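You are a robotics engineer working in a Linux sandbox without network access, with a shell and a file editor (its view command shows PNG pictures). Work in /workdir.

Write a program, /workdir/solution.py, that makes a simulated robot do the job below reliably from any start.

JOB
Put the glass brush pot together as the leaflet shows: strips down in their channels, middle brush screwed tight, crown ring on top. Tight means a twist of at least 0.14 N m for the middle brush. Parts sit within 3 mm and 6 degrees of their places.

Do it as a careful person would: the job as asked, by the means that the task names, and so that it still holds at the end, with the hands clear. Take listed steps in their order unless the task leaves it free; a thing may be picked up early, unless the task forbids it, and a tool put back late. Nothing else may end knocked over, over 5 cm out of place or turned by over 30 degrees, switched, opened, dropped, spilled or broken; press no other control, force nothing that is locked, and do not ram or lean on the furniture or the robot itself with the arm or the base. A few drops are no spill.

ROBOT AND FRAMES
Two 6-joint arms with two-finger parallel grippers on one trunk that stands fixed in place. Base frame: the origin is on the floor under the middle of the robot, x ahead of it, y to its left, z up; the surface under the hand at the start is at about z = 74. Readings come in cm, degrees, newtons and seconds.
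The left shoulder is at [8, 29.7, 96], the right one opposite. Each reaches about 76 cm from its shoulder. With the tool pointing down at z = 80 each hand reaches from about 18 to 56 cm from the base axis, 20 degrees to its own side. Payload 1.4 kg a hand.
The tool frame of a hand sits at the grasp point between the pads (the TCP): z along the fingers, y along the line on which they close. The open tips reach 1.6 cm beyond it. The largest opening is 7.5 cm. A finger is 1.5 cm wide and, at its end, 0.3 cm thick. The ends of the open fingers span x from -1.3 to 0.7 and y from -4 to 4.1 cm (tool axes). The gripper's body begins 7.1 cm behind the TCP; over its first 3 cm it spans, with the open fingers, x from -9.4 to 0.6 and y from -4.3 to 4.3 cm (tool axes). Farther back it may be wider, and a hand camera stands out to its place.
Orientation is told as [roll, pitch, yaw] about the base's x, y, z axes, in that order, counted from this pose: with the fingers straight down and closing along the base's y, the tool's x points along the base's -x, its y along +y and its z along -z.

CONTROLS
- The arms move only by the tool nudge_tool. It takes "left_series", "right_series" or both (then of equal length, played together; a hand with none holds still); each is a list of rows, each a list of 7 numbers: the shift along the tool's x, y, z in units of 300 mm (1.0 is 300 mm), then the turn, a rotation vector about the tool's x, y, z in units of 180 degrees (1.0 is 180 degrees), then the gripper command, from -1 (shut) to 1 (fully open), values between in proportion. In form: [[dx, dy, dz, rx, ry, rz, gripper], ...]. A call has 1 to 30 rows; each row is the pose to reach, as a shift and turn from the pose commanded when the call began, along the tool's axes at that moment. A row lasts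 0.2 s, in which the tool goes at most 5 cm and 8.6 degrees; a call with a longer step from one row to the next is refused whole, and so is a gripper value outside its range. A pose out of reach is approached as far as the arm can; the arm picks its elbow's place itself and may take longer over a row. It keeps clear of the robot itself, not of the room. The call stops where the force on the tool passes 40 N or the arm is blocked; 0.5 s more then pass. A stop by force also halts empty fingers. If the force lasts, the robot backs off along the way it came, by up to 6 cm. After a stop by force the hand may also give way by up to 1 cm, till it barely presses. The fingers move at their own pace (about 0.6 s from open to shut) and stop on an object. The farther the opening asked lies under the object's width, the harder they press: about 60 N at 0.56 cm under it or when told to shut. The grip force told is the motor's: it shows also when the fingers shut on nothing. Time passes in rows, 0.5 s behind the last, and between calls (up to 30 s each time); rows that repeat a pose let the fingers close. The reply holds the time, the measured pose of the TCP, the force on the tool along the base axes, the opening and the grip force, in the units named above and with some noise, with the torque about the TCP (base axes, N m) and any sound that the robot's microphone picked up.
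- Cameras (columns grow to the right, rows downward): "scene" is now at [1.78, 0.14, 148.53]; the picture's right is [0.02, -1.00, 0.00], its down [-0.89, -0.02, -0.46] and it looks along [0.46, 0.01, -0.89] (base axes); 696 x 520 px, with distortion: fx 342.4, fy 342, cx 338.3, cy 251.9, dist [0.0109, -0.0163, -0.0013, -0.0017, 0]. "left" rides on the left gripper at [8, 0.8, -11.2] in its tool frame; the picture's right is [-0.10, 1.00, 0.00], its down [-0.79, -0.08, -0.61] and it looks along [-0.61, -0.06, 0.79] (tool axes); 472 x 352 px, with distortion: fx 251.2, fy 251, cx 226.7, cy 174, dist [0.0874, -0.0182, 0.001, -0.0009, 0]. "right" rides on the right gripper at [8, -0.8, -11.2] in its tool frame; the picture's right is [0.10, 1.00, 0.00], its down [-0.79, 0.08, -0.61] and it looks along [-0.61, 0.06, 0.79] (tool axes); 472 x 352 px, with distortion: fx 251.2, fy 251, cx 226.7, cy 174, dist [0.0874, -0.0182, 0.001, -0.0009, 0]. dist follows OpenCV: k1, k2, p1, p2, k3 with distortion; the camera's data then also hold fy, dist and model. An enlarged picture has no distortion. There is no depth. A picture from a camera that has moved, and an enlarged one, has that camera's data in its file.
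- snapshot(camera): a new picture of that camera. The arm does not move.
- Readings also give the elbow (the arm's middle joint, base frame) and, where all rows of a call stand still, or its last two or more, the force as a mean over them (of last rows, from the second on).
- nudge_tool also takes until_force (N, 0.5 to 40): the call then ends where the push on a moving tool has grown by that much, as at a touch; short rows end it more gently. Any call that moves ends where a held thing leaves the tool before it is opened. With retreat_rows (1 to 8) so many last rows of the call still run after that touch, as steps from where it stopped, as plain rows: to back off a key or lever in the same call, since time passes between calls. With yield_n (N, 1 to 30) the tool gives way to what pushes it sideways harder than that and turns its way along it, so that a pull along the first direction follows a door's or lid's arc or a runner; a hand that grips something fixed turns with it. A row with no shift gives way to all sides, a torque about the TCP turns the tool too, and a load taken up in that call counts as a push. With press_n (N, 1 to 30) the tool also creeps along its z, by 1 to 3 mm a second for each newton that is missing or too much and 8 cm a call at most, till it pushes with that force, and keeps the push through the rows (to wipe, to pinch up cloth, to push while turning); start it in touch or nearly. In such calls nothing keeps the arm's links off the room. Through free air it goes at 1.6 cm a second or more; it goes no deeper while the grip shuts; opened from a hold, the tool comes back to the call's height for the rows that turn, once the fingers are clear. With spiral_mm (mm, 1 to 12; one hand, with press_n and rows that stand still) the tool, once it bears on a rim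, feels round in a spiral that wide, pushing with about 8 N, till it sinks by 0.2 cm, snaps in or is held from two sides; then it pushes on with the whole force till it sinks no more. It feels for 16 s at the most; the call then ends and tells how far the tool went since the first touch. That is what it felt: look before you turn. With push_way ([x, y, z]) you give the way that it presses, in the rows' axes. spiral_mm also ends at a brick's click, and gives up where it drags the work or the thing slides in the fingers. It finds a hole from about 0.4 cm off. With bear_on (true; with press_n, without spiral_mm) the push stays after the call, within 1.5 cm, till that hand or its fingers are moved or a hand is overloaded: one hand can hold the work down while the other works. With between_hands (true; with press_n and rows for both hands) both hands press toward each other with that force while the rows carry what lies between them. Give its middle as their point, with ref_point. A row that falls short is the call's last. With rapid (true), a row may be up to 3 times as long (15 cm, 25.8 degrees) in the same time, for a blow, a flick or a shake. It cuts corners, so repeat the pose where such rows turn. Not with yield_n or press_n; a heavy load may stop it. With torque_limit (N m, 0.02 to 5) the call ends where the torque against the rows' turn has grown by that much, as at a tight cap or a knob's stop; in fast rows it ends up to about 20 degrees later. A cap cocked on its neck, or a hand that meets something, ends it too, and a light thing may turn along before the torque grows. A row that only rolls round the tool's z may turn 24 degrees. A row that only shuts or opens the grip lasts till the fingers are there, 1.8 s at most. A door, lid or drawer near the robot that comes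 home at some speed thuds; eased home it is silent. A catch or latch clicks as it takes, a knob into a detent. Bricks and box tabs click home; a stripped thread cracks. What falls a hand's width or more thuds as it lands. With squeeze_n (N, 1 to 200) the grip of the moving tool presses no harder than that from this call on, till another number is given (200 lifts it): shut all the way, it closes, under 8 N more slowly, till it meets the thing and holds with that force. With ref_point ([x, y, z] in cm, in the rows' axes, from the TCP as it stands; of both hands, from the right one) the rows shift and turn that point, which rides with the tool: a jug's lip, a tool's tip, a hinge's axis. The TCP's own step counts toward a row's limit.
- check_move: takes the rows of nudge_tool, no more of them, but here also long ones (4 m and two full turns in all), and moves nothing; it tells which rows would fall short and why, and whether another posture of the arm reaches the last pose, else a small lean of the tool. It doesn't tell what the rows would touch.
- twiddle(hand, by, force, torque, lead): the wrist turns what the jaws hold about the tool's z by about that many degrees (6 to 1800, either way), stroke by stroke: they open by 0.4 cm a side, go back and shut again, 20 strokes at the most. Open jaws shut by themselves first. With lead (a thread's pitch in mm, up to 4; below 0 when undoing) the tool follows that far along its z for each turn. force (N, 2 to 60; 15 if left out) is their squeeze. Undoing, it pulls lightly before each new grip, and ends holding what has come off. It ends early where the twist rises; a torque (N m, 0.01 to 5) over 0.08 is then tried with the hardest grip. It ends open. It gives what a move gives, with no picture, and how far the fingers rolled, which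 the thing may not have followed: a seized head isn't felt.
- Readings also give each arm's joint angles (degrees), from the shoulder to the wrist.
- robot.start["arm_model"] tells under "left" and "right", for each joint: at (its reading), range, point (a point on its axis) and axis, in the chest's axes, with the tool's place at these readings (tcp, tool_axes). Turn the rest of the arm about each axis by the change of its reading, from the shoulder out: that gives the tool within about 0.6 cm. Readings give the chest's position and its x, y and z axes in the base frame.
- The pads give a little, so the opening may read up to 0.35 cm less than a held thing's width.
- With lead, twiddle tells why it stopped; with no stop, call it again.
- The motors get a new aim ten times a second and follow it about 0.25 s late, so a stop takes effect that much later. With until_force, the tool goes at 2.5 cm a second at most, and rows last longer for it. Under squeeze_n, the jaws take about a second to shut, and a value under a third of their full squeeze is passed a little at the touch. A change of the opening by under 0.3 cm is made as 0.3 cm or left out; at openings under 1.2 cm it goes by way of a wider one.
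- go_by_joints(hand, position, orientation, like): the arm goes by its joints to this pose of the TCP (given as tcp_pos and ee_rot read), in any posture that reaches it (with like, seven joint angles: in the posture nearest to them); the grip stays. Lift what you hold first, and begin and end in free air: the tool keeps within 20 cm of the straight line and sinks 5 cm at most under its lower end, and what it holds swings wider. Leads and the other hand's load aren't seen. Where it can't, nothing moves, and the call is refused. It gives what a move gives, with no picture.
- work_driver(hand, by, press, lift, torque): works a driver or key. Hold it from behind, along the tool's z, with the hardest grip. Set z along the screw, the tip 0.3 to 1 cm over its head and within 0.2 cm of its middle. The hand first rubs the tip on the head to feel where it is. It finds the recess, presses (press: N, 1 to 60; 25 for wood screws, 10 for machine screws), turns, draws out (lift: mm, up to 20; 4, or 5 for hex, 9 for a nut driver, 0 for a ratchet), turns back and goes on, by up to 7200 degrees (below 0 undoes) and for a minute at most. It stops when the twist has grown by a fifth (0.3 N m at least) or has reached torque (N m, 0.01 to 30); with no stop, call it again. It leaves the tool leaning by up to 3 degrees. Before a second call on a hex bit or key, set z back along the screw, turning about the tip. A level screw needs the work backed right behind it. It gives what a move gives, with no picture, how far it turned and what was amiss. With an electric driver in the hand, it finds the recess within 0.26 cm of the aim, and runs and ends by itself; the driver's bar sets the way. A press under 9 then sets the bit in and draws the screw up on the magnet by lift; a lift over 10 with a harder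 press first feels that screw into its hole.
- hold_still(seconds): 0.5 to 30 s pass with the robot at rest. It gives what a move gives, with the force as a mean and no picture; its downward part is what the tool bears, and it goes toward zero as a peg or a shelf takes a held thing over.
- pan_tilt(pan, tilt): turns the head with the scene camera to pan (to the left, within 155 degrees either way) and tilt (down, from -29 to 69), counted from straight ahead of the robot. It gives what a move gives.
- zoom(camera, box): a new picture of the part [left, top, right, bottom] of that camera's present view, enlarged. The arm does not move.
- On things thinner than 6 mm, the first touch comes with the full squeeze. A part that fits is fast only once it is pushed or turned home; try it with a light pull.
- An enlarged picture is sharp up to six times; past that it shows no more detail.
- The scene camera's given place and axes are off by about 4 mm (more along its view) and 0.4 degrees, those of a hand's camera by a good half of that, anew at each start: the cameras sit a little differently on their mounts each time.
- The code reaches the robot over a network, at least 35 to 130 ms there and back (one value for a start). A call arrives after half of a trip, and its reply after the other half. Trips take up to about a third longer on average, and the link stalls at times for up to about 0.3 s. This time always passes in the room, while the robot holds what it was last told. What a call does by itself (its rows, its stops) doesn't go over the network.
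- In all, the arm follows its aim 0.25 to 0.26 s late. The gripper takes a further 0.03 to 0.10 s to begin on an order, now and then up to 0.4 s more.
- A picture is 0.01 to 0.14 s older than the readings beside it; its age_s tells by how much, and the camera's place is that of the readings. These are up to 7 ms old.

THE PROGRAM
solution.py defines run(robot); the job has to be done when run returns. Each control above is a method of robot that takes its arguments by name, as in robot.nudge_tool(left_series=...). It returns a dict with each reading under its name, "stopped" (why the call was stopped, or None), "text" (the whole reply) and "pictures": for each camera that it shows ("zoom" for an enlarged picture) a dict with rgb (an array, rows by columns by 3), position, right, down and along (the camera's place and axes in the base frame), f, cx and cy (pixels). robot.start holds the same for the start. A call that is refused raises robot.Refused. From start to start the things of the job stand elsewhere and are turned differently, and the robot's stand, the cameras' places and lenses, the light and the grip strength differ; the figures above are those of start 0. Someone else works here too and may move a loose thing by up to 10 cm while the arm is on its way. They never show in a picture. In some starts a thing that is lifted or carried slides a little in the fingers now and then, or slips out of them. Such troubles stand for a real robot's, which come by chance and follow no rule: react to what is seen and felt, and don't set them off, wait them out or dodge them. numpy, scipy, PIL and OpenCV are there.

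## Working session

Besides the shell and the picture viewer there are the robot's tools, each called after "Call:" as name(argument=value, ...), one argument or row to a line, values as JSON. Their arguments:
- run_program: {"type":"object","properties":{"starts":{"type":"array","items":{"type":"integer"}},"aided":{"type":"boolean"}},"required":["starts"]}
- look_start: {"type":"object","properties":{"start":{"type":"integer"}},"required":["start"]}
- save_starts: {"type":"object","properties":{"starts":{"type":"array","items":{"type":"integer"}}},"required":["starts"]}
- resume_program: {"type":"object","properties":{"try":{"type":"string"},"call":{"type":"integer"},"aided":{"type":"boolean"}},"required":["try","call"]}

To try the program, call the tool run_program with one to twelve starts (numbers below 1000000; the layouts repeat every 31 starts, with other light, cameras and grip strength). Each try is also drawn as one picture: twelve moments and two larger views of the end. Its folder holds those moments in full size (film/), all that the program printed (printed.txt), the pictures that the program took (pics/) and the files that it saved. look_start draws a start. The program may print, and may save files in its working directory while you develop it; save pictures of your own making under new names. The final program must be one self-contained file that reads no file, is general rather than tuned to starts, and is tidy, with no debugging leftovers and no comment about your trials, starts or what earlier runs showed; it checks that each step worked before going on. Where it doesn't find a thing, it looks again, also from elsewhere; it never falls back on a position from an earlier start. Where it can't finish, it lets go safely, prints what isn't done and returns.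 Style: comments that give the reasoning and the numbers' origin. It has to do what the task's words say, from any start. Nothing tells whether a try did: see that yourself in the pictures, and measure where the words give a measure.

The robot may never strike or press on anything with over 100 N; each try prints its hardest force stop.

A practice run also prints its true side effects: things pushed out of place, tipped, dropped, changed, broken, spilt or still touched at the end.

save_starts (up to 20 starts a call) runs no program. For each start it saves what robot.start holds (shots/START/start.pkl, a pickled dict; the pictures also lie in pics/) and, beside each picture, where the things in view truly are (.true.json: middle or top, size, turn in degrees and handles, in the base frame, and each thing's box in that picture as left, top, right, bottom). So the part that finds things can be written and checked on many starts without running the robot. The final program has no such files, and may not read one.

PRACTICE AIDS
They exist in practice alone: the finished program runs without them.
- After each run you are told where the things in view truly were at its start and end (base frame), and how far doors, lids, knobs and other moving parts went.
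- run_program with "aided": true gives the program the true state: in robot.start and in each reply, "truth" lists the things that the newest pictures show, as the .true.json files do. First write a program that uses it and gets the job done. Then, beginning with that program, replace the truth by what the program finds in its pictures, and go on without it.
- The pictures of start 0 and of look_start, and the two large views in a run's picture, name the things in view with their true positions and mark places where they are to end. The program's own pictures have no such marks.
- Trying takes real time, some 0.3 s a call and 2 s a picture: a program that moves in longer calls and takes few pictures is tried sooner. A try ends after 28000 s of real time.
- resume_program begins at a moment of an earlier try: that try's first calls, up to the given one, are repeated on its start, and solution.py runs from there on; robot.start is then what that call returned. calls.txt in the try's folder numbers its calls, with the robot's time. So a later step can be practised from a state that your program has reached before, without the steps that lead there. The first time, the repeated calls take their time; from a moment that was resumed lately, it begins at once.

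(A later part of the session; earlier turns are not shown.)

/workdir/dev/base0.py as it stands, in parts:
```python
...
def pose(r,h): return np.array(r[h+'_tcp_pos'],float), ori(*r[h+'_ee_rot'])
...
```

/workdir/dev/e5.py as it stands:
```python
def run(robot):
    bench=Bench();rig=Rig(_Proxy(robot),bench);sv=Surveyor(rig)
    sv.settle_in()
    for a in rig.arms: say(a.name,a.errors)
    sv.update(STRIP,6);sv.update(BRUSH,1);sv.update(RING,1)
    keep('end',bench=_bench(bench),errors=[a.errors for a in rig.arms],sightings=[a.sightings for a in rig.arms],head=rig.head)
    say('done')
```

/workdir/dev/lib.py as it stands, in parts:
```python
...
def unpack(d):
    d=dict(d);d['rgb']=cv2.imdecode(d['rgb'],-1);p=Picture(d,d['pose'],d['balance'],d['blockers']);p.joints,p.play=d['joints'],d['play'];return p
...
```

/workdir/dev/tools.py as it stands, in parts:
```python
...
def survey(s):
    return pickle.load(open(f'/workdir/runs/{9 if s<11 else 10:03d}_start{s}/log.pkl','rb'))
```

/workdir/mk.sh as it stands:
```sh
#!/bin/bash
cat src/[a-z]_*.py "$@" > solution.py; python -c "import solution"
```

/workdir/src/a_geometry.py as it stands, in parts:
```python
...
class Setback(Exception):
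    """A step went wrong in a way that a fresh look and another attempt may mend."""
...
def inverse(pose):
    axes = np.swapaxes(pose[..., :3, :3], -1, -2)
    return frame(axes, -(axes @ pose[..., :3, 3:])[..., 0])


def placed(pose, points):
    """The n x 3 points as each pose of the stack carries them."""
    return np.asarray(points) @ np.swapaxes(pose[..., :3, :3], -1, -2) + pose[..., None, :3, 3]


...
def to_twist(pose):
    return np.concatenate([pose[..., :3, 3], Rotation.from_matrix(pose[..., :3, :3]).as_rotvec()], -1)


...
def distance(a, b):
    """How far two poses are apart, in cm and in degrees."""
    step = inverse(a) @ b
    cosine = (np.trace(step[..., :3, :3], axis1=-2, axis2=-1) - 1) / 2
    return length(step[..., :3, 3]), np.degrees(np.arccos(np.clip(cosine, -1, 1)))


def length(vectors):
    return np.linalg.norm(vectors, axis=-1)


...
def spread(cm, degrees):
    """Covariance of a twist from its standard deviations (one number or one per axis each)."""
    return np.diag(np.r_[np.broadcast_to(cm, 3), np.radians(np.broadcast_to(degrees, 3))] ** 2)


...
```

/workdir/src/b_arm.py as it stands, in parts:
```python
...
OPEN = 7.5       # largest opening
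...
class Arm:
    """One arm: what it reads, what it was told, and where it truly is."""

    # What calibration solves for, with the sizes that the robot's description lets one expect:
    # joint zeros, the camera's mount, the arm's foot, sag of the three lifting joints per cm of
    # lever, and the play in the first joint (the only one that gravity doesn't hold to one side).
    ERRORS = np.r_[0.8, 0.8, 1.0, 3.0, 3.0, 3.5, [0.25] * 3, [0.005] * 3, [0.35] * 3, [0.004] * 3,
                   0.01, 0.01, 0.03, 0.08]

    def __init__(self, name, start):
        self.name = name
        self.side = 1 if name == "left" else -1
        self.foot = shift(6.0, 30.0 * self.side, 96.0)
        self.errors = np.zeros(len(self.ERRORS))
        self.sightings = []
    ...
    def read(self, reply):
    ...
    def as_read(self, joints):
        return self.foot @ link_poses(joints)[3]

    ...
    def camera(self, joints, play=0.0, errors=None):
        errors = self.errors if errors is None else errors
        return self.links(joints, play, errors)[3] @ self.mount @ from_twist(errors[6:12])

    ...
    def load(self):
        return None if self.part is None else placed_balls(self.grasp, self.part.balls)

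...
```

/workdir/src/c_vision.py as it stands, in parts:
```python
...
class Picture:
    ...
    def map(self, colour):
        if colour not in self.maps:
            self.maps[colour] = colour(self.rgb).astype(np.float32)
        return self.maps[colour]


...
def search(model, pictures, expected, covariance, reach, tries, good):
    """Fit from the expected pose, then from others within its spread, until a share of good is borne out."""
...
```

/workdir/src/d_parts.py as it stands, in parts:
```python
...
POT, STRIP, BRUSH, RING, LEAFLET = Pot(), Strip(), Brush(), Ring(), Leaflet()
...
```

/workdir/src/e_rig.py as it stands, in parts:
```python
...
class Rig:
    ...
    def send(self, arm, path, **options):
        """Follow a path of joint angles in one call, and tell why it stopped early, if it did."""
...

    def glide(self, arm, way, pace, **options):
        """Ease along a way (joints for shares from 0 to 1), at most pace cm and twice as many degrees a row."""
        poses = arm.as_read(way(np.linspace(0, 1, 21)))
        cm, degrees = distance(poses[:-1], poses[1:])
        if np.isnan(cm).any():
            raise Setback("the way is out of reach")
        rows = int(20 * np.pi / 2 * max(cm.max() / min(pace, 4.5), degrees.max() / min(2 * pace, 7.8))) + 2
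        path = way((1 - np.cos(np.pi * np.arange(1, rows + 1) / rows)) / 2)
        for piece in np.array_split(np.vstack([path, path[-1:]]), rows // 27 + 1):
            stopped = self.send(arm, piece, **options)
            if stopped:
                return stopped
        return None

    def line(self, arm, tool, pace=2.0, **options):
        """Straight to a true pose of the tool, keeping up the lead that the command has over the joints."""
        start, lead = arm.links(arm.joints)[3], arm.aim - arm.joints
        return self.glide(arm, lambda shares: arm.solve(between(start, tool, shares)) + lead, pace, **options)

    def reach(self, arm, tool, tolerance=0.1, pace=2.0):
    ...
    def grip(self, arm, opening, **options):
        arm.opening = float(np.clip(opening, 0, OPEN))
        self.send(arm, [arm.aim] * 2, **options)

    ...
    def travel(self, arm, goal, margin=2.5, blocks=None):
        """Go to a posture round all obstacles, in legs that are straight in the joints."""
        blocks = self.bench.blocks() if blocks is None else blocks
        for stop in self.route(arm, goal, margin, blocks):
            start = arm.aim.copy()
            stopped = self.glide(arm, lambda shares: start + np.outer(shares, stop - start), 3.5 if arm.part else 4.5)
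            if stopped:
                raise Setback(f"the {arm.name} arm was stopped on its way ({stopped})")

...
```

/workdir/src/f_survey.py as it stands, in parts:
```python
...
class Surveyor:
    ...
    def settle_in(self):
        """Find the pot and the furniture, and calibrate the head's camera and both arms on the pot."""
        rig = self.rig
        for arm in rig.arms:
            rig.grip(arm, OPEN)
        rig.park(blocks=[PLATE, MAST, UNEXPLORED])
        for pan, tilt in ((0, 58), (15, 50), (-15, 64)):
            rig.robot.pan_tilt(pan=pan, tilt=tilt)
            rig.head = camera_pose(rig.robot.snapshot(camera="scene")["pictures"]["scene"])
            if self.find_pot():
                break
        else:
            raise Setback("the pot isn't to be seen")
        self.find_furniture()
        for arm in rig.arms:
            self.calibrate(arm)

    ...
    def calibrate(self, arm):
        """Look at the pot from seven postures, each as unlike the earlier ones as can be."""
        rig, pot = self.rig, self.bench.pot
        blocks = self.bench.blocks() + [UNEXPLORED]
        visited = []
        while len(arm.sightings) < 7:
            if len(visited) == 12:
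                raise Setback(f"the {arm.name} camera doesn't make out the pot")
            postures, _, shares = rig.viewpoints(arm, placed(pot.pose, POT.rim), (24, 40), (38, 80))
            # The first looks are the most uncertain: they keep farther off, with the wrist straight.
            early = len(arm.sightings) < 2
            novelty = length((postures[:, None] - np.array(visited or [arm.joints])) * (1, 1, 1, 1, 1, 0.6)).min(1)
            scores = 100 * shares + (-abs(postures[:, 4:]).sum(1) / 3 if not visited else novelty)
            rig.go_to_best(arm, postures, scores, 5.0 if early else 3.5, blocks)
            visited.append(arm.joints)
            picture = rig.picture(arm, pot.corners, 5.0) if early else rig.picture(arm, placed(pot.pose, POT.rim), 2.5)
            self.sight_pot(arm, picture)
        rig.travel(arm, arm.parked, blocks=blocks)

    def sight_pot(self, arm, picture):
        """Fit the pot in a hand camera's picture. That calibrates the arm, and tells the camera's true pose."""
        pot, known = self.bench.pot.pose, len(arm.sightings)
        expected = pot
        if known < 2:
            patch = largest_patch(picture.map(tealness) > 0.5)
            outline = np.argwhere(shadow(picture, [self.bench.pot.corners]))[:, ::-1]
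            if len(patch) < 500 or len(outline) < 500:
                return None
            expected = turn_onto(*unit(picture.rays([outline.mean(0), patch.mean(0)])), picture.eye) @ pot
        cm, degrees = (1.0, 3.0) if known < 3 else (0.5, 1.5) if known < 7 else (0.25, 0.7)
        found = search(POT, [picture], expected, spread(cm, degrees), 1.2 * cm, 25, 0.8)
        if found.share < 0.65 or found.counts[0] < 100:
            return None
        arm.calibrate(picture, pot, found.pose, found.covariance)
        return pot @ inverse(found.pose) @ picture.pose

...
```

```bash
cd /workdir; sed -i 's/\[0.35\] \* 3, \[0.004\] \* 3,/[0.45] * 3, 0.014, 0.014, 0.006,/' src/b_arm.py; cat > t.py <<'E'
from dev.lib import *
Lg=log('011_start0');end=Lg[-1];start=pickle.load(open('shots/0/start.pkl','rb'))
arm=Arm('left',start);arm.sightings=list(end['sightings'][0]);pot=end['bench']['pot']
q,pl,V,W=map(np.array,zip(*arm.sightings))
def misfit(x):
    m=to_twist(inverse(pot)@arm.camera(q,pl,x*Arm.ERRORS)@V);return np.r_[(W@m[...,None]).ravel(),x]
arm.errors=least_squares(misfit,np.zeros(22)).x*Arm.ERRORS;print(arm.errors[12:15],np.degrees(arm.errors[15:18]))
truth=[t for t in survey(0)[2]['truth'] if t['name']=='brush strip']
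for e in Lg[1:6]:
    P=[unpack(d) for d in e['pictures']];old=P[1].pose;P[1].pose=arm.camera(P[1].joints,P[1].play)
    print('camera change',to_twist(inverse(old)@P[1].pose)*[1,1,1,57,57,57])
    for ps in (P,P[:1],P[1:]):
        f=search(STRIP,ps,e['pose'],spread(.5,(5,5,15)),.8,5,.95);c=placed(f.pose,[STRIP.middle])[0];t=min(truth,key=lambda t:length(c-t['centre']))
        print('  ',f.shares,c-t['centre'],f.pose[:3,2],f.pose[:3,0])
E
python t.py
```

```text
[ 0.52  0.56 -0.24] [ 0.34 -0.87  0.01]
camera change [ 0.03  0.04 -0.01 -0.03  0.06 -0.01]
   [0.91 0.75] [ 0.54  0.09 -0.51] [ 0.35  0.93 -0.08] [ 0.91 -0.36 -0.22]
   [0.9] [ 0.58  0.11 -0.55] [ 0.35  0.93 -0.08] [ 0.91 -0.36 -0.21]
   [0.75] [ 0.47  0.13 -0.46] [ 0.35  0.94 -0.07] [ 0.9  -0.35 -0.24]
camera change [ 0.02  0.02 -0.02  0.    0.1  -0.04]
   [0.68 0.88] [ 0.05 -0.23 -0.07] [-0.14  0.99  0.  ] [-0.92 -0.13 -0.36]
   [0.72] [ 0.05 -0.41  0.13] [-0.16  0.99  0.02] [-0.9  -0.13 -0.42]
   [0.96] [-0.01  0.25 -0.01] [-0.14  0.99  0.01] [-0.93 -0.13 -0.35]
camera change [ 0.    0.01 -0.03  0.08  0.06 -0.08]
   [0.44 0.72] [-0.15  0.01 -0.07] [-0.25 -0.97  0.  ] [ 0.91 -0.23 -0.33]
   [0.85] [ 0.17 -0.11  0.11] [-0.26 -0.97  0.03] [ 0.96 -0.26 -0.09]
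   [0.79] [-0.33  0.19 -0.74] [-0.27 -0.96 -0.08] [ 0.91 -0.23 -0.33]
camera change [ 0.03  0.02 -0.02 -0.05  0.09 -0.02]
   [0.86 0.88] [ 0.32  0.18 -0.64] [0.93 0.37 0.01] [ 0.37 -0.92 -0.11]
   [0.95] [ 0.41  0.23 -0.7 ] [ 0.93  0.38 -0.  ] [ 0.38 -0.92 -0.09]
   [0.93] [ 0.24  0.19 -0.33] [0.93 0.37 0.01] [ 0.37 -0.92 -0.1 ]
camera change [ 0.03  0.02 -0.04 -0.01  0.09 -0.03]
   [0.77 0.81] [ 0.43  0.15 -0.56] [-0.94 -0.34 -0.  ] [ 0.34 -0.94 -0.1 ]
   [0.97] [ 0.64  0.28 -0.69] [-0.94 -0.34  0.  ] [ 0.34 -0.93 -0.11]
   [0.93] [ 0.36  0.14 -0.38] [-0.94 -0.34 -0.03] [ 0.34 -0.93 -0.1 ]
```

```bash
cd /workdir; python - <<'E'
s=open('/workdir/src/e_rig.py').read()
i=s.index('    def glide(');j=s.index('    def line(')
s=s[:i]+'''    def glide(self, arm, way, pace, **options):
        """Go along a way (joints for shares from 0 to 1), at most pace cm and twice as many degrees a row."""
        poses = arm.as_read(way(np.linspace(0, 1, 21)))
        cm, degrees = distance(poses[:-1], poses[1:])
        if np.isnan(cm).any():
            raise Setback("the way is out of reach")
        if pace > 4:
            options["rapid"] = True
        # The first and the last two rows are shorter, so that the soft arm doesn't swing.
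        steps = np.r_[1 / 3, 2 / 3, np.ones(max(int(20 * max(cm.max(), degrees.max() / 2) / pace) - 1, 0)), 2 / 3, 1 / 3]
        path = way(np.cumsum(steps) / steps.sum())
        # A call takes 30 rows, and a rotation vector tells no more than half a turn.
        for piece in np.array_split(path, max(len(path) // 30, int(degrees.sum() / 170)) + 1):
            stopped = self.send(arm, piece, **options)
            if stopped:
                return stopped
        return None

'''+s[j:]
s=s.replace("3.5 if arm.part else 4.5)","4 if arm.part else 8)")
open('/workdir/src/e_rig.py','w').write(s)
s=open('/workdir/src/f_survey.py').read()
s=s.replace('''        for arm in rig.arms:
            rig.grip(arm, OPEN)
''','')
s=s.replace("from seven postures, each as unlike the earlier ones as can be","from five postures, each unlike the earlier ones")
s=s.replace("while len(arm.sightings) < 7:","while len(arm.sightings) < 5:").replace("len(visited) == 12","len(visited) == 10").replace("known < 7","known < 5")
s=s.replace('''            novelty = length((postures[:, None] - np.array(visited or [arm.joints])) * (1, 1, 1, 1, 1, 0.6)).min(1)
            scores = 100 * shares + (-abs(postures[:, 4:]).sum(1) / 3 if not visited else novelty)
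''','''            scores = 100 * shares - length(postures - arm.joints) / 3
            if visited:
                scores += length((postures[:, None] - np.array(visited)) * (1, 1, 1, 1, 1, 0.6)).min(1)
''')
s=s.replace("they keep farther off, with the wrist straight.","they keep farther off and take in more.")
open('/workdir/src/f_survey.py','w').write(s)
E
./mk.sh dev/wrap.py dev/e5.py; (for i in $(seq 1 12); do sleep 10; top -bn1 | head -12 | tail -6; done > /tmp/top.txt 2>&1 &)
```

```text
(no output)
```

Call:
run_program(
  starts=[4,14,17,13,3,2],
  aided=true,
)

```text
start 4: the program ran to its end; ended at 87 s after 63 calls; force stops 0; side effects: none; picture: runs/012_start4/film.png
truly, at the start (base frame, cm): brush pot middle [39.5, -0.6, 82.1], turned 86.0 degrees; brush strip middle [49.0, 32.9, 80.6], turned 6.0 degrees; brush strip middle [26.9, 23.3, 76.7], turned 115.0 degrees; brush strip middle [45.1, 20.2, 75.7], turned 63.0 degrees; brush strip middle [20.6, 32.1, 75.1], turned 144.0 degrees; brush strip middle [34.9, 26.5, 76.0], turned -25.0 degrees; brush strip middle [35.7, 38.6, 76.1], turned 98.0 degrees; crown ring middle [39.9, -33.0, 75.9], turned -92.0 degrees; middle brush middle [42.7, -14.8, 76.5], turned -89.0 degrees; strip tray middle [40.1, 36.0, 76.2], turned -84.0 degrees; ring tray middle [35.9, -31.4, 76.7], turned -92.0 degrees; brush pot leaflet middle [65.3, -6.0, 87.3], turned -100.0 degrees
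truly, at the end (base frame, cm): brush pot middle [39.5, -0.6, 82.1], turned 86.0 degrees; brush strip middle [49.0, 32.9, 80.6], turned 6.0 degrees; brush strip middle [26.9, 23.3, 76.7], turned 115.0 degrees; brush strip middle [45.1, 20.2, 75.7], turned 63.0 degrees; brush strip middle [20.6, 32.1, 75.1], turned 144.0 degrees; brush strip middle [34.9, 26.5, 76.0], turned -25.0 degrees; brush strip middle [35.7, 38.6, 76.1], turned 98.0 degrees; crown ring middle [39.9, -33.0, 75.9], turned -92.0 degrees; middle brush middle [42.7, -14.8, 76.5], turned -89.0 degrees; ring tray middle [35.9, -31.4, 76.7], turned -92.0 degrees; strip tray middle [40.1, 36.0, 76.2], turned -84.0 degrees; brush pot leaflet middle [65.3, -6.0, 87.3], turned -100.0 degrees

start 14: the program ran to its end; ended at 88 s after 66 calls; force stops 0; side effects: none; picture: runs/012_start14/film.png
truly, at the start (base frame, cm): brush pot middle [50.4, -8.3, 82.1], turned -122.0 degrees; brush strip middle [40.5, 28.7, 75.5], turned 20.0 degrees; brush strip middle [45.2, 21.8, 77.3], turned 162.0 degrees; brush strip middle [63.2, 20.6, 76.3], turned -68.0 degrees; brush strip middle [48.0, 20.6, 75.5], turned 167.0 degrees; brush strip middle [52.9, 22.4, 76.1], turned 9.0 degrees; brush strip middle [55.4, 28.3, 76.1], turned 44.0 degrees; crown ring middle [54.2, -42.0, 75.9], turned -101.0 degrees; middle brush middle [42.3, -32.1, 82.1], turned -101.0 degrees; ring tray middle [50.6, -39.8, 76.7], turned -101.0 degrees; strip tray middle [52.8, 27.9, 76.2], turned -72.0 degrees
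truly, at the end (base frame, cm): brush pot middle [50.4, -8.3, 82.1], turned -122.0 degrees; brush strip middle [40.5, 28.7, 75.5], turned 20.0 degrees; brush strip middle [45.2, 21.8, 77.3], turned 162.0 degrees; brush strip middle [63.2, 20.6, 76.3], turned -68.0 degrees; brush strip middle [48.0, 20.6, 75.5], turned 167.0 degrees; brush strip middle [52.9, 22.4, 76.1], turned 9.0 degrees; brush strip middle [55.4, 28.3, 76.1], turned 44.0 degrees; crown ring middle [54.2, -42.0, 75.9], turned -101.0 degrees; middle brush middle [42.3, -32.1, 82.1], turned -101.0 degrees; ring tray middle [50.6, -39.8, 76.7], turned -101.0 degrees

start 17: the program ran to its end; ended at 92 s after 65 calls; force stops 0; side effects: none; picture: runs/012_start17/film.png
truly, at the start (base frame, cm): brush pot middle [50.7, -14.7, 82.1], turned -171.0 degrees; brush strip middle [52.1, -0.2, 75.7], turned -177.0 degrees; brush strip middle [44.5, 3.3, 75.6], turned -144.0 degrees; brush strip middle [53.0, 14.5, 75.5], turned -29.0 degrees; brush strip middle [41.5, 14.9, 77.0], turned 52.0 degrees; brush strip middle [50.0, 22.1, 75.5], turned -103.0 degrees; brush strip middle [30.3, 8.8, 75.1], turned 136.0 degrees; crown ring middle [56.9, -49.0, 75.9], turned -94.0 degrees; middle brush middle [52.3, -29.8, 76.5], turned -91.0 degrees; strip tray middle [51.6, 18.2, 76.2], turned -103.0 degrees; ring tray middle [53.0, -47.2, 76.7], turned -94.0 degrees
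truly, at the end (base frame, cm): brush pot middle [50.7, -14.7, 82.1], turned -171.0 degrees; brush strip middle [52.1, -0.2, 75.7], turned -177.0 degrees; brush strip middle [44.5, 3.3, 75.6], turned -144.0 degrees; brush strip middle [53.0, 14.5, 75.5], turned -29.0 degrees; brush strip middle [41.5, 14.9, 77.0], turned 52.0 degrees; brush strip middle [50.0, 22.1, 75.5], turned -103.0 degrees; brush strip middle [30.3, 8.8, 75.1], turned 136.0 degrees; crown ring middle [56.9, -49.0, 75.9], turned -94.0 degrees; middle brush middle [52.3, -29.8, 76.5], turned -91.0 degrees; ring tray middle [53.0, -47.2, 76.7], turned -94.0 degrees

start 13: the program ran to its end; ended at 92 s after 67 calls; force stops 0; side effects: none; picture: runs/012_start13/film.png
truly, at the start (base frame, cm): brush pot middle [45.6, -14.4, 82.1], turned 6.0 degrees; brush strip middle [57.1, 15.7, 75.1], turned 13.0 degrees; brush strip middle [22.3, 11.3, 76.4], turned -128.0 degrees; brush strip middle [54.4, 11.9, 75.5], turned -173.0 degrees; brush strip middle [43.9, 3.3, 75.9], turned -82.0 degrees; brush strip middle [22.4, 23.1, 75.1], turned 174.0 degrees; brush strip middle [38.7, 19.4, 75.5], turned -26.0 degrees; crown ring middle [42.9, -55.7, 75.9], turned -79.0 degrees; middle brush middle [38.9, -33.9, 76.5], turned 99.0 degrees; strip tray middle [38.5, 14.0, 76.2], turned -90.0 degrees; brush pot leaflet middle [67.3, -18.6, 87.3], turned -91.0 degrees
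truly, at the end (base frame, cm): brush pot middle [45.6, -14.4, 82.1], turned 6.0 degrees; brush strip middle [57.1, 15.7, 75.1], turned 13.0 degrees; brush strip middle [22.3, 11.3, 76.4], turned -128.0 degrees; brush strip middle [54.4, 11.9, 75.5], turned -173.0 degrees; brush strip middle [43.9, 3.3, 75.9], turned -82.0 degrees; brush strip middle [22.4, 23.1, 75.1], turned 174.0 degrees; brush strip middle [38.7, 19.4, 75.5], turned -26.0 degrees; crown ring middle [42.9, -55.7, 75.9], turned -79.0 degrees; middle brush middle [38.9, -33.9, 76.5], turned 99.0 degrees; ring tray middle [37.6, -53.4, 76.7], turned -89.0 degrees

start 3: the program ran to its end; ended at 87 s after 63 calls; force stops 0; side effects: none; picture: runs/012_start3/film.png
truly, at the start (base frame, cm): brush pot middle [47.1, 0.8, 82.1], turned 101.0 degrees; brush strip middle [31.5, 50.7, 75.1], turned -179.0 degrees; brush strip middle [60.8, 24.5, 76.2], turned 64.0 degrees; brush strip middle [49.3, 27.7, 75.9], turned -72.0 degrees; brush strip middle [48.0, 15.0, 75.7], turned -4.0 degrees; brush strip middle [36.3, 32.6, 75.5], turned 20.0 degrees; brush strip middle [46.1, 32.9, 75.5], turned -46.0 degrees; crown ring middle [50.8, -26.9, 75.9], turned -88.0 degrees; middle brush middle [26.4, -26.7, 76.5], turned 170.0 degrees; ring tray middle [46.7, -25.5, 76.7], turned -88.0 degrees; strip tray middle [45.6, 31.9, 76.2], turned -82.0 degrees
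truly, at the end (base frame, cm): brush pot middle [47.1, 0.8, 82.1], turned 101.0 degrees; brush strip middle [31.5, 50.7, 75.1], turned -179.0 degrees; brush strip middle [60.8, 24.5, 76.2], turned 64.0 degrees; brush strip middle [49.3, 27.7, 75.9], turned -72.0 degrees; brush strip middle [48.0, 15.0, 75.7], turned -4.0 degrees; brush strip middle [36.3, 32.6, 75.5], turned 20.0 degrees; brush strip middle [46.1, 32.9, 75.5], turned -46.0 degrees; crown ring middle [50.8, -26.9, 75.9], turned -88.0 degrees; middle brush middle [26.4, -26.7, 76.5], turned 170.0 degrees; ring tray middle [46.7, -25.5, 76.7], turned -88.0 degrees; brush pot leaflet middle [74.6, -6.2, 87.3], turned -96.0 degrees; strip tray middle [45.6, 31.9, 76.2], turned -82.0 degrees

start 2: the program ran to its end; ended at 99 s after 70 calls; force stops 0; side effects: none; picture: runs/012_start2/film.png
truly, at the start (base frame, cm): brush pot middle [52.2, -20.4, 82.1], turned -88.0 degrees; brush strip middle [69.7, 9.6, 75.8], turned 83.0 degrees; brush strip middle [55.9, 27.4, 75.1], turned 82.0 degrees; brush strip middle [45.2, -0.5, 75.1], turned 69.0 degrees; brush strip middle [37.5, 14.1, 75.5], turned -14.0 degrees; brush strip middle [60.6, -6.0, 75.7], turned -14.0 degrees; brush strip middle [55.3, 16.8, 76.1], turned -113.0 degrees; crown ring middle [49.4, -49.7, 75.9], turned -99.0 degrees; middle brush middle [36.6, -37.8, 82.1], turned -80.0 degrees; strip tray middle [48.5, 14.0, 76.2], turned -102.0 degrees
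truly, at the end (base frame, cm): brush pot middle [52.2, -20.4, 82.1], turned -88.0 degrees; brush strip middle [69.7, 9.6, 75.8], turned 83.0 degrees; brush strip middle [55.9, 27.4, 75.1], turned 82.0 degrees; brush strip middle [45.2, -0.5, 75.1], turned 69.0 degrees; brush strip middle [37.5, 14.1, 75.5], turned -14.0 degrees; brush strip middle [60.6, -6.0, 75.7], turned -14.0 degrees; brush strip middle [55.3, 16.8, 76.1], turned -113.0 degrees; crown ring middle [49.4, -49.7, 75.9], turned -99.0 degrees; middle brush middle [36.6, -37.8, 82.1], turned -80.0 degrees; ring tray middle [45.7, -47.6, 76.7], turned -99.0 degrees
```

```bash
cd /workdir; head -20 /tmp/top.txt; for s in 4 14 17 13 3 2; do echo == $s; stat -c %y runs/012_start$s/trace.txt; grep -v located runs/012_start$s/trace.txt | cut -c1-150 | tail -n +4; tail -3 runs/012_start$s/printed.txt; done
```

```text
  PID USER      PR  NI    VIRT    RES    SHR S  %CPU  %MEM     TIME+ COMMAND
 2666 agent     20   0    8484   5500   3244 R   4.9   0.1   0:00.01 top
    1 root      10 -10   62296  11552   9144 S   0.0   0.3   0:15.47 process_a+
    2 root      20   0       0      0      0 S   0.0   0.0   0:00.01 kthreadd
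    3 root      20   0       0      0      0 S   0.0   0.0   0:00.00 pool_work+
    4 root       0 -20       0      0      0 I   0.0   0.0   0:00.00 kworker/R+
  PID USER      PR  NI    VIRT    RES    SHR S  %CPU  %MEM     TIME+ COMMAND
    1 root      10 -10   61780  11108   9144 S   0.0   0.3   0:15.47 process_a+
    2 root      20   0       0      0      0 S   0.0   0.0   0:00.01 kthreadd
    3 root      20   0       0      0      0 S   0.0   0.0   0:00.00 pool_work+
    4 root       0 -20       0      0      0 I   0.0   0.0   0:00.00 kworker/R+
    5 root       0 -20       0      0      0 I   0.0   0.0   0:00.00 kworker/R+
  PID USER      PR  NI    VIRT    RES    SHR S  %CPU  %MEM     TIME+ COMMAND
    1 root      10 -10   61780  11108   9144 S   0.0   0.3   0:15.48 process_a+
    2 root      20   0       0      0      0 S   0.0   0.0   0:00.01 kthreadd
    3 root      20   0       0      0      0 S   0.0   0.0   0:00.00 pool_work+
    4 root       0 -20       0      0      0 I   0.0   0.0   0:00.00 kworker/R+
    5 root       0 -20       0      0      0 I   0.0   0.0   0:00.00 kworker/R+
  PID USER      PR  NI    VIRT    RES    SHR S  %CPU  %MEM     TIME+ COMMAND
    1 root      10 -10   61780  11108   9144 S   0.0   0.3   0:15.49 process_a+
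== 4
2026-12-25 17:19:24.674806061 +0000
[18 49s cpu6] cal left 4 q [ -22.   23.  -20.  -14.  -30. -100.] before [-0.24 -0.03  0.2 ] [ 0.11  0.32 -0.24] after [-0.01 -0.01  0.01] [ 0.07  0.08
[20 53s cpu6] cal left 5 q [-39.  -4.  29. -54.  -8. -91.] before [ 0.08 -0.12  0.09] [ 0.03 -0.19 -0.05] after [ 0.03 -0.05  0.06] [ 0.01 -0.14 -0.06
[24 63s cpu7] cal right 1 q [ 17.   1.   6. -30.  19.   2.] before [ 0.01 -0.19 -0.28] [2.7  0.79 1.02] after [-0.   -0.01  0.01] [0.06 0.04 0.06]
[26 70s cpu7] cal right 2 q [ 68. -17.  55. -93. -45.  81.] before [ 0.09 -0.86 -0.23] [ 0.38 -0.3   0.08] after [ 0.03 -0.02 -0.03] [ 0.1  -0.11  0.0
[28 75s cpu8] cal right 3 q [ 71.  21. -13.  -8. -43.  94.] before [-0.35 -0.34  0.35] [-0.71 -0.15  0.18] after [-0.   -0.05 -0.  ] [-0.02 -0.07  0.0
[30 81s cpu8] cal right 4 q [ 44. -35.  36. -35.  -7. 104.] before [ 0.09  0.06 -0.23] [-0.06  0.26  0.  ] after [ 0.01 -0.01 -0.02] [-0.04  0.07  0.0
[32 85s cpu9] cal right 5 q [ 25.   8.  -4. -26.  23. 112.] before [0.1  0.17 0.1 ] [ 0.09 -0.1   0.23] after [0.05 0.05 0.02] [ 0.09 -0.03  0.19]
[34 90s cpu9] left [-0.62  0.79  0.14 -0.63  1.39  0.28  0.26  0.1   0.05  0.    0.   -0.   -0.67  0.45 -0.27  0.01 -0.02 -0.    0.   -0.   -0.   -0.1
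[34 90s cpu9] right [-0.07  0.41  0.04 -2.57 -1.08 -0.49  0.07  0.06 -0.49  0.   -0.   -0.   -1.83  0.61 -0.05 -0.   -0.02 -0.    0.01  0.    0.03 -0.
[63 186s cpu29] done
== 14
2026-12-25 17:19:55.172685146 +0000
[18 45s cpu5] cal left 4 q [ -40.   23.   -1.  -56.   -1. -110.] before [-0.34 -0.08  0.2 ] [ 0.02 -0.02 -0.23] after [-0.02  0.    0.1 ] [ 0.06 -0.02
[20 50s cpu5] cal left 5 q [-67.  18.   2. -40.  59. -77.] before [-0.03 -0.05 -0.02] [ 0.05 -0.06 -0.06] after [-0.01 -0.03 -0.02] [ 0.03 -0.04 -0.04
[24 59s cpu6] cal right 1 q [  2.   0.  -0. -22.  26. -24.] before [-0.55 -0.31 -1.48] [-0.72  3.07 -0.31] after [-0.   -0.    0.01] [-0.    0.07  0.0
[27 66s cpu6] cal right 2 q [ 60. -12.  53. -94. -63. 111.] before [ 0.31 -0.51  0.53] [-0.64 -0.22 -0.39] after [-0.   -0.    0.01] [-0.03  0.01 -0. 
[29 70s cpu7] cal right 3 q [ 65.  51. -41. -10. -63.  65.] before [0.43 0.25 0.98] [ 0.1  -0.33  0.75] after [0.01 0.01 0.01] [0.04 0.04 0.07]
[31 74s cpu7] cal right 4 q [ 26.  18. -27. -12.  -4.  96.] before [ 0.14 -0.06  0.09] [-0.04  0.4   0.1 ] after [ 0.02 -0.01  0.03] [0.02 0.25 0.07]
[33 78s cpu7] cal right 5 q [ 33. -18.  22. -52.  -4. 112.] before [ 0.05 -0.07  0.02] [-0.01  0.19  0.1 ] after [ 0.02 -0.02  0.02] [-0.    0.14  0.0
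[35 83s cpu7] left [-0.02  0.56  0.58 -0.25 -0.82  2.43  0.25 -0.18 -0.04 -0.01  0.    0.   -0.06  0.19  0.    0.01 -0.02 -0.    0.    0.   -0.   -0.1
[35 83s cpu7] right [-0.78 -0.5  -0.39 -1.95  2.69 -0.11 -0.04  0.01  0.04  0.    0.    0.   -1.23 -0.6  -0.25 -0.01  0.   -0.    0.01  0.   -0.   -0.
[66 168s cpu27] done
== 17
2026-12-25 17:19:30.697662369 +0000
[18 50s cpu5] cal left 4 q [ -37.   27.  -18.  -44.   -3. -100.] before [-0.02 -0.11  0.25] [-0.17  0.   -0.12] after [ 0.02 -0.01  0.07] [-0.02  0.01
[20 53s cpu5] cal left 5 q [-65.  21.   1. -66.  34. -65.] before [0.19 0.04 0.09] [-0.11  0.02  0.25] after [0.12 0.03 0.05] [-0.09  0.02  0.17]
[23 62s cpu6] cal right 1 q [ -8.   4.  -4. -17.  30. -14.] before [-0.55 -0.89 -0.63] [ 3.11  1.89 -4.43] after [-0.   -0.    0.01] [0.03 0.03 0.02]
[25 69s cpu6] cal right 2 q [ 59.  -1.  43. -71. -72.  67.] before [ 0.03 -0.39  0.36] [-0.34 -0.87  0.09] after [ 0.01 -0.01 -0.01] [-0.01 -0.04  0.0
[27 74s cpu7] cal right 3 q [ 52.  52. -40.  -9. -46.  98.] before [-0.27  0.01  0.23] [-0.03  0.05  0.08] after [-0.01  0.01  0.01] [ 0.02 -0.01 -0. 
[29 80s cpu7] cal right 4 q [ -6.  31. -32.  -7.  24. 112.] before [ 0.27 -0.02  0.2 ] [-0.08 -0.06  0.09] after [ 0.05 -0.   -0.01] [0.01 0.02 0.14]
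[31 84s cpu7] cal right 5 q [  7. -43.  50. -46.   6. 111.] before [-0.04 -0.18  0.06] [-0.13  0.26 -0.01] after [-0.03 -0.05  0.02] [-0.11  0.17  0.0
[32 88s cpu7] left [ 0.07 -0.24 -0.16  0.52  0.27  2.17 -0.03 -0.    0.12 -0.    0.    0.   -0.07  0.64 -0.17  0.   -0.    0.    0.01  0.01  0.01 -0.0
[32 88s cpu7] right [-0.11 -0.23 -0.32 -0.78  1.08  5.12  0.01 -0.03 -0.27 -0.   -0.   -0.   -0.56  0.58 -0.19 -0.    0.   -0.    0.01 -0.    0.04 -0.
[65 192s cpu28] done
== 13
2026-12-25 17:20:35.636583062 +0000
[18 45s cpu4] cal left 4 q [ -33.   20.   10.  -78.  -32. -110.] before [0.09 0.04 0.2 ] [-0.37 -0.05 -0.09] after [0.03 0.02 0.06] [-0.06 -0.02 -0.09
[20 49s cpu4] cal left 5 q [-32.  24. -29. -25. -28. -97.] before [ 0.05  0.04 -0.08] [ 0.21 -0.01 -0.05] after [ 0.02  0.01 -0.03] [ 0.09  0.01 -0.02
[24 58s cpu5] cal right 1 q [-10.  -7.   5. -15.  30. -12.] before [-0.51  0.09  0.26] [-1.26  0.04  0.8 ] after [-0.  0.  0.] [-0.01 -0.   -0.01]
[27 66s cpu6] cal right 2 q [ 65. -16.  55. -72. -58. 112.] before [0.05 0.57 0.43] [ 1.46 -1.2  -0.13] after [-0.01  0.    0.01] [ 0.06  0.01 -0.03]
[29 70s cpu6] cal right 3 q [ 58.  42. -26. -10. -44.  96.] before [-0.06 -0.22 -0.24] [ 0.33  0.25 -0.22] after [ 0.   -0.02  0.  ] [ 0.09  0.04 -0.0
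[31 77s cpu6] cal right 4 q [ 51. -16.  18. -22. -36.  14.] before [-0.05  0.1  -0.13] [-0.12  0.27  0.07] after [ 0.    0.01 -0.01] [-0.07  0.1   0.0
[33 82s cpu7] cal right 5 q [ 16. -58.  51. -35.   1. 109.] before [ 0.12  0.06 -0.21] [0.14 0.56 0.31] after [ 0.05  0.   -0.04] [0.   0.18 0.18]
[34 87s cpu7] left [-0.37  0.48  0.04  2.23  2.1  -3.38 -0.16  0.08  0.01 -0.    0.    0.    1.01 -0.12 -0.19  0.01 -0.01 -0.    0.   -0.    0.03 -0.0
[34 87s cpu7] right [-0.24  0.08  0.44  0.71  0.7  -0.72 -0.06  0.22  0.16 -0.   -0.   -0.    0.66  0.03 -0.47 -0.   -0.01 -0.    0.01 -0.01  0.02  0.
[67 183s cpu29] done
== 3
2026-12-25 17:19:24.110081292 +0000
[17 45s cpu5] cal left 4 q [ -50.    1.   11.  -46.   24. -102.] before [ 0.19 -0.08  0.13] [ 0.16 -0.03  0.24] after [ 0.01 -0.03  0.02] [0.13 0.   0
[19 49s cpu5] cal left 5 q [ -21.   23.  -35.   -9.  -12. -107.] before [-0.14 -0.19  0.12] [ 0.12  0.04 -0.24] after [-0.04 -0.06  0.02] [ 0.05  0.05
[23 61s cpu6] cal right 1 q [ 15.  20. -16. -26.  19.   4.] before [-0.08  0.63  1.48] [ 2.85 -0.75  0.01] after [-0. -0. -0.] [ 0.02 -0.01 -0.  ]
[25 67s cpu7] cal right 2 q [  70.  -15.   60. -106.  -42.  113.] before [-0.38  0.02 -0.12] [ 0.31  0.21 -0.27] after [-0.  0. -0.] [-0.    0.01 -0.0
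[27 72s cpu7] cal right 3 q [ 68.  23.   4. -45. -45.  93.] before [-0.06 -0.18 -0.43] [-0.09  0.44 -0.17] after [ 0.01 -0.   -0.02] [-0.01  0.02  0.0
[29 77s cpu8] cal right 4 q [ 35. -22.  30. -46.  -1. 110.] before [ 0.07  0.05 -0.08] [-0.02  0.1   0.04] after [ 0.02  0.01 -0.02] [0.03 0.03 0.03]
[31 81s cpu8] cal right 5 q [ 38.  17. -29. -23.   1. 109.] before [ 0.06  0.   -0.03] [-0.01 -0.17  0.06] after [ 0.01  0.   -0.02] [-0.04 -0.12  0.0
[33 87s cpu8] left [ 0.4   0.76 -0.66 -1.17 -1.32 -0.21 -0.11  0.14  0.34 -0.    0.    0.   -0.49  0.31 -0.23  0.01 -0.01  0.    0.01  0.01  0.01  0. 
[33 87s cpu8] right [ 0.74  0.24 -0.21  1.2  -2.7   0.19  0.   -0.09  0.1  -0.   -0.   -0.    0.55  0.32 -0.26 -0.   -0.01  0.    0.   -0.    0.03 -0.
[63 185s cpu29] done
== 2
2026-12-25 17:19:43.448401475 +0000
[18 46s cpu4] cal left 4 q [ -72.   59.  -51.  -25.   68. -111.] before [0.06 0.24 0.37] [-0.28 -0.1  -0.11] after [-0.01  0.04  0.05] [-0.1   0.12  0
[20 51s cpu4] cal left 5 q [ -53.   44.  -56.  -19.   13. -107.] before [ 0.03 -0.07  0.04] [0.1  0.01 0.05] after [ 0.01 -0.02  0.02] [0.09 0.02 0.03
[24 61s cpu5] cal right 1 q [-19.  15.  -3. -11.  36.   1.] before [-0.74  0.81  0.43] [-1.24 -2.9   4.51] after [-0.  0. -0.] [-0.01 -0.02 -0.01]
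[28 73s cpu6] cal right 2 q [ 50. -13.  58. -95. -66. 100.] before [-0.37 -0.21  0.26] [ 0.32 -0.22 -0.9 ] after [-0.02 -0.    0.01] [-0.01  0.04 -0.0
[30 79s cpu6] cal right 3 q [ 45.  54. -45. -13. -65.  90.] before [-0.05 -0.15 -0.19] [0.11 0.06 0.14] after [ 0.01 -0.01 -0.01] [ 0.02 -0.05  0.09]
[32 84s cpu7] cal right 4 q [ 25.  -0.   7. -31. -20.  79.] before [ 0.25 -0.02  0.04] [-0.14 -0.25 -0.06] after [0.06 0.01 0.01] [-0.08 -0.12 -0.05]
[35 93s cpu7] cal right 5 q [   9.  -33.   66. -103.   16. -111.] before [-0.08  0.13 -0.11] [-0.21  0.13  0.22] after [ 0.01  0.01 -0.02] [-0.15  0.0
[36 97s cpu7] left [ 0.46 -0.14  0.56 -0.34 -0.31 -4.55  0.15  0.19 -0.55 -0.    0.    0.    0.06 -0.2   0.01  0.01 -0.01  0.    0.01 -0.    0.01 -0.0
[36 97s cpu7] right [ 0.12 -0.27 -0.44  0.74  0.57 -5.47 -0.22 -0.01  0.21 -0.   -0.    0.    0.55 -0.33 -0.29 -0.   -0.    0.    0.01  0.    0.02  0.
[70 205s cpu27] done
```

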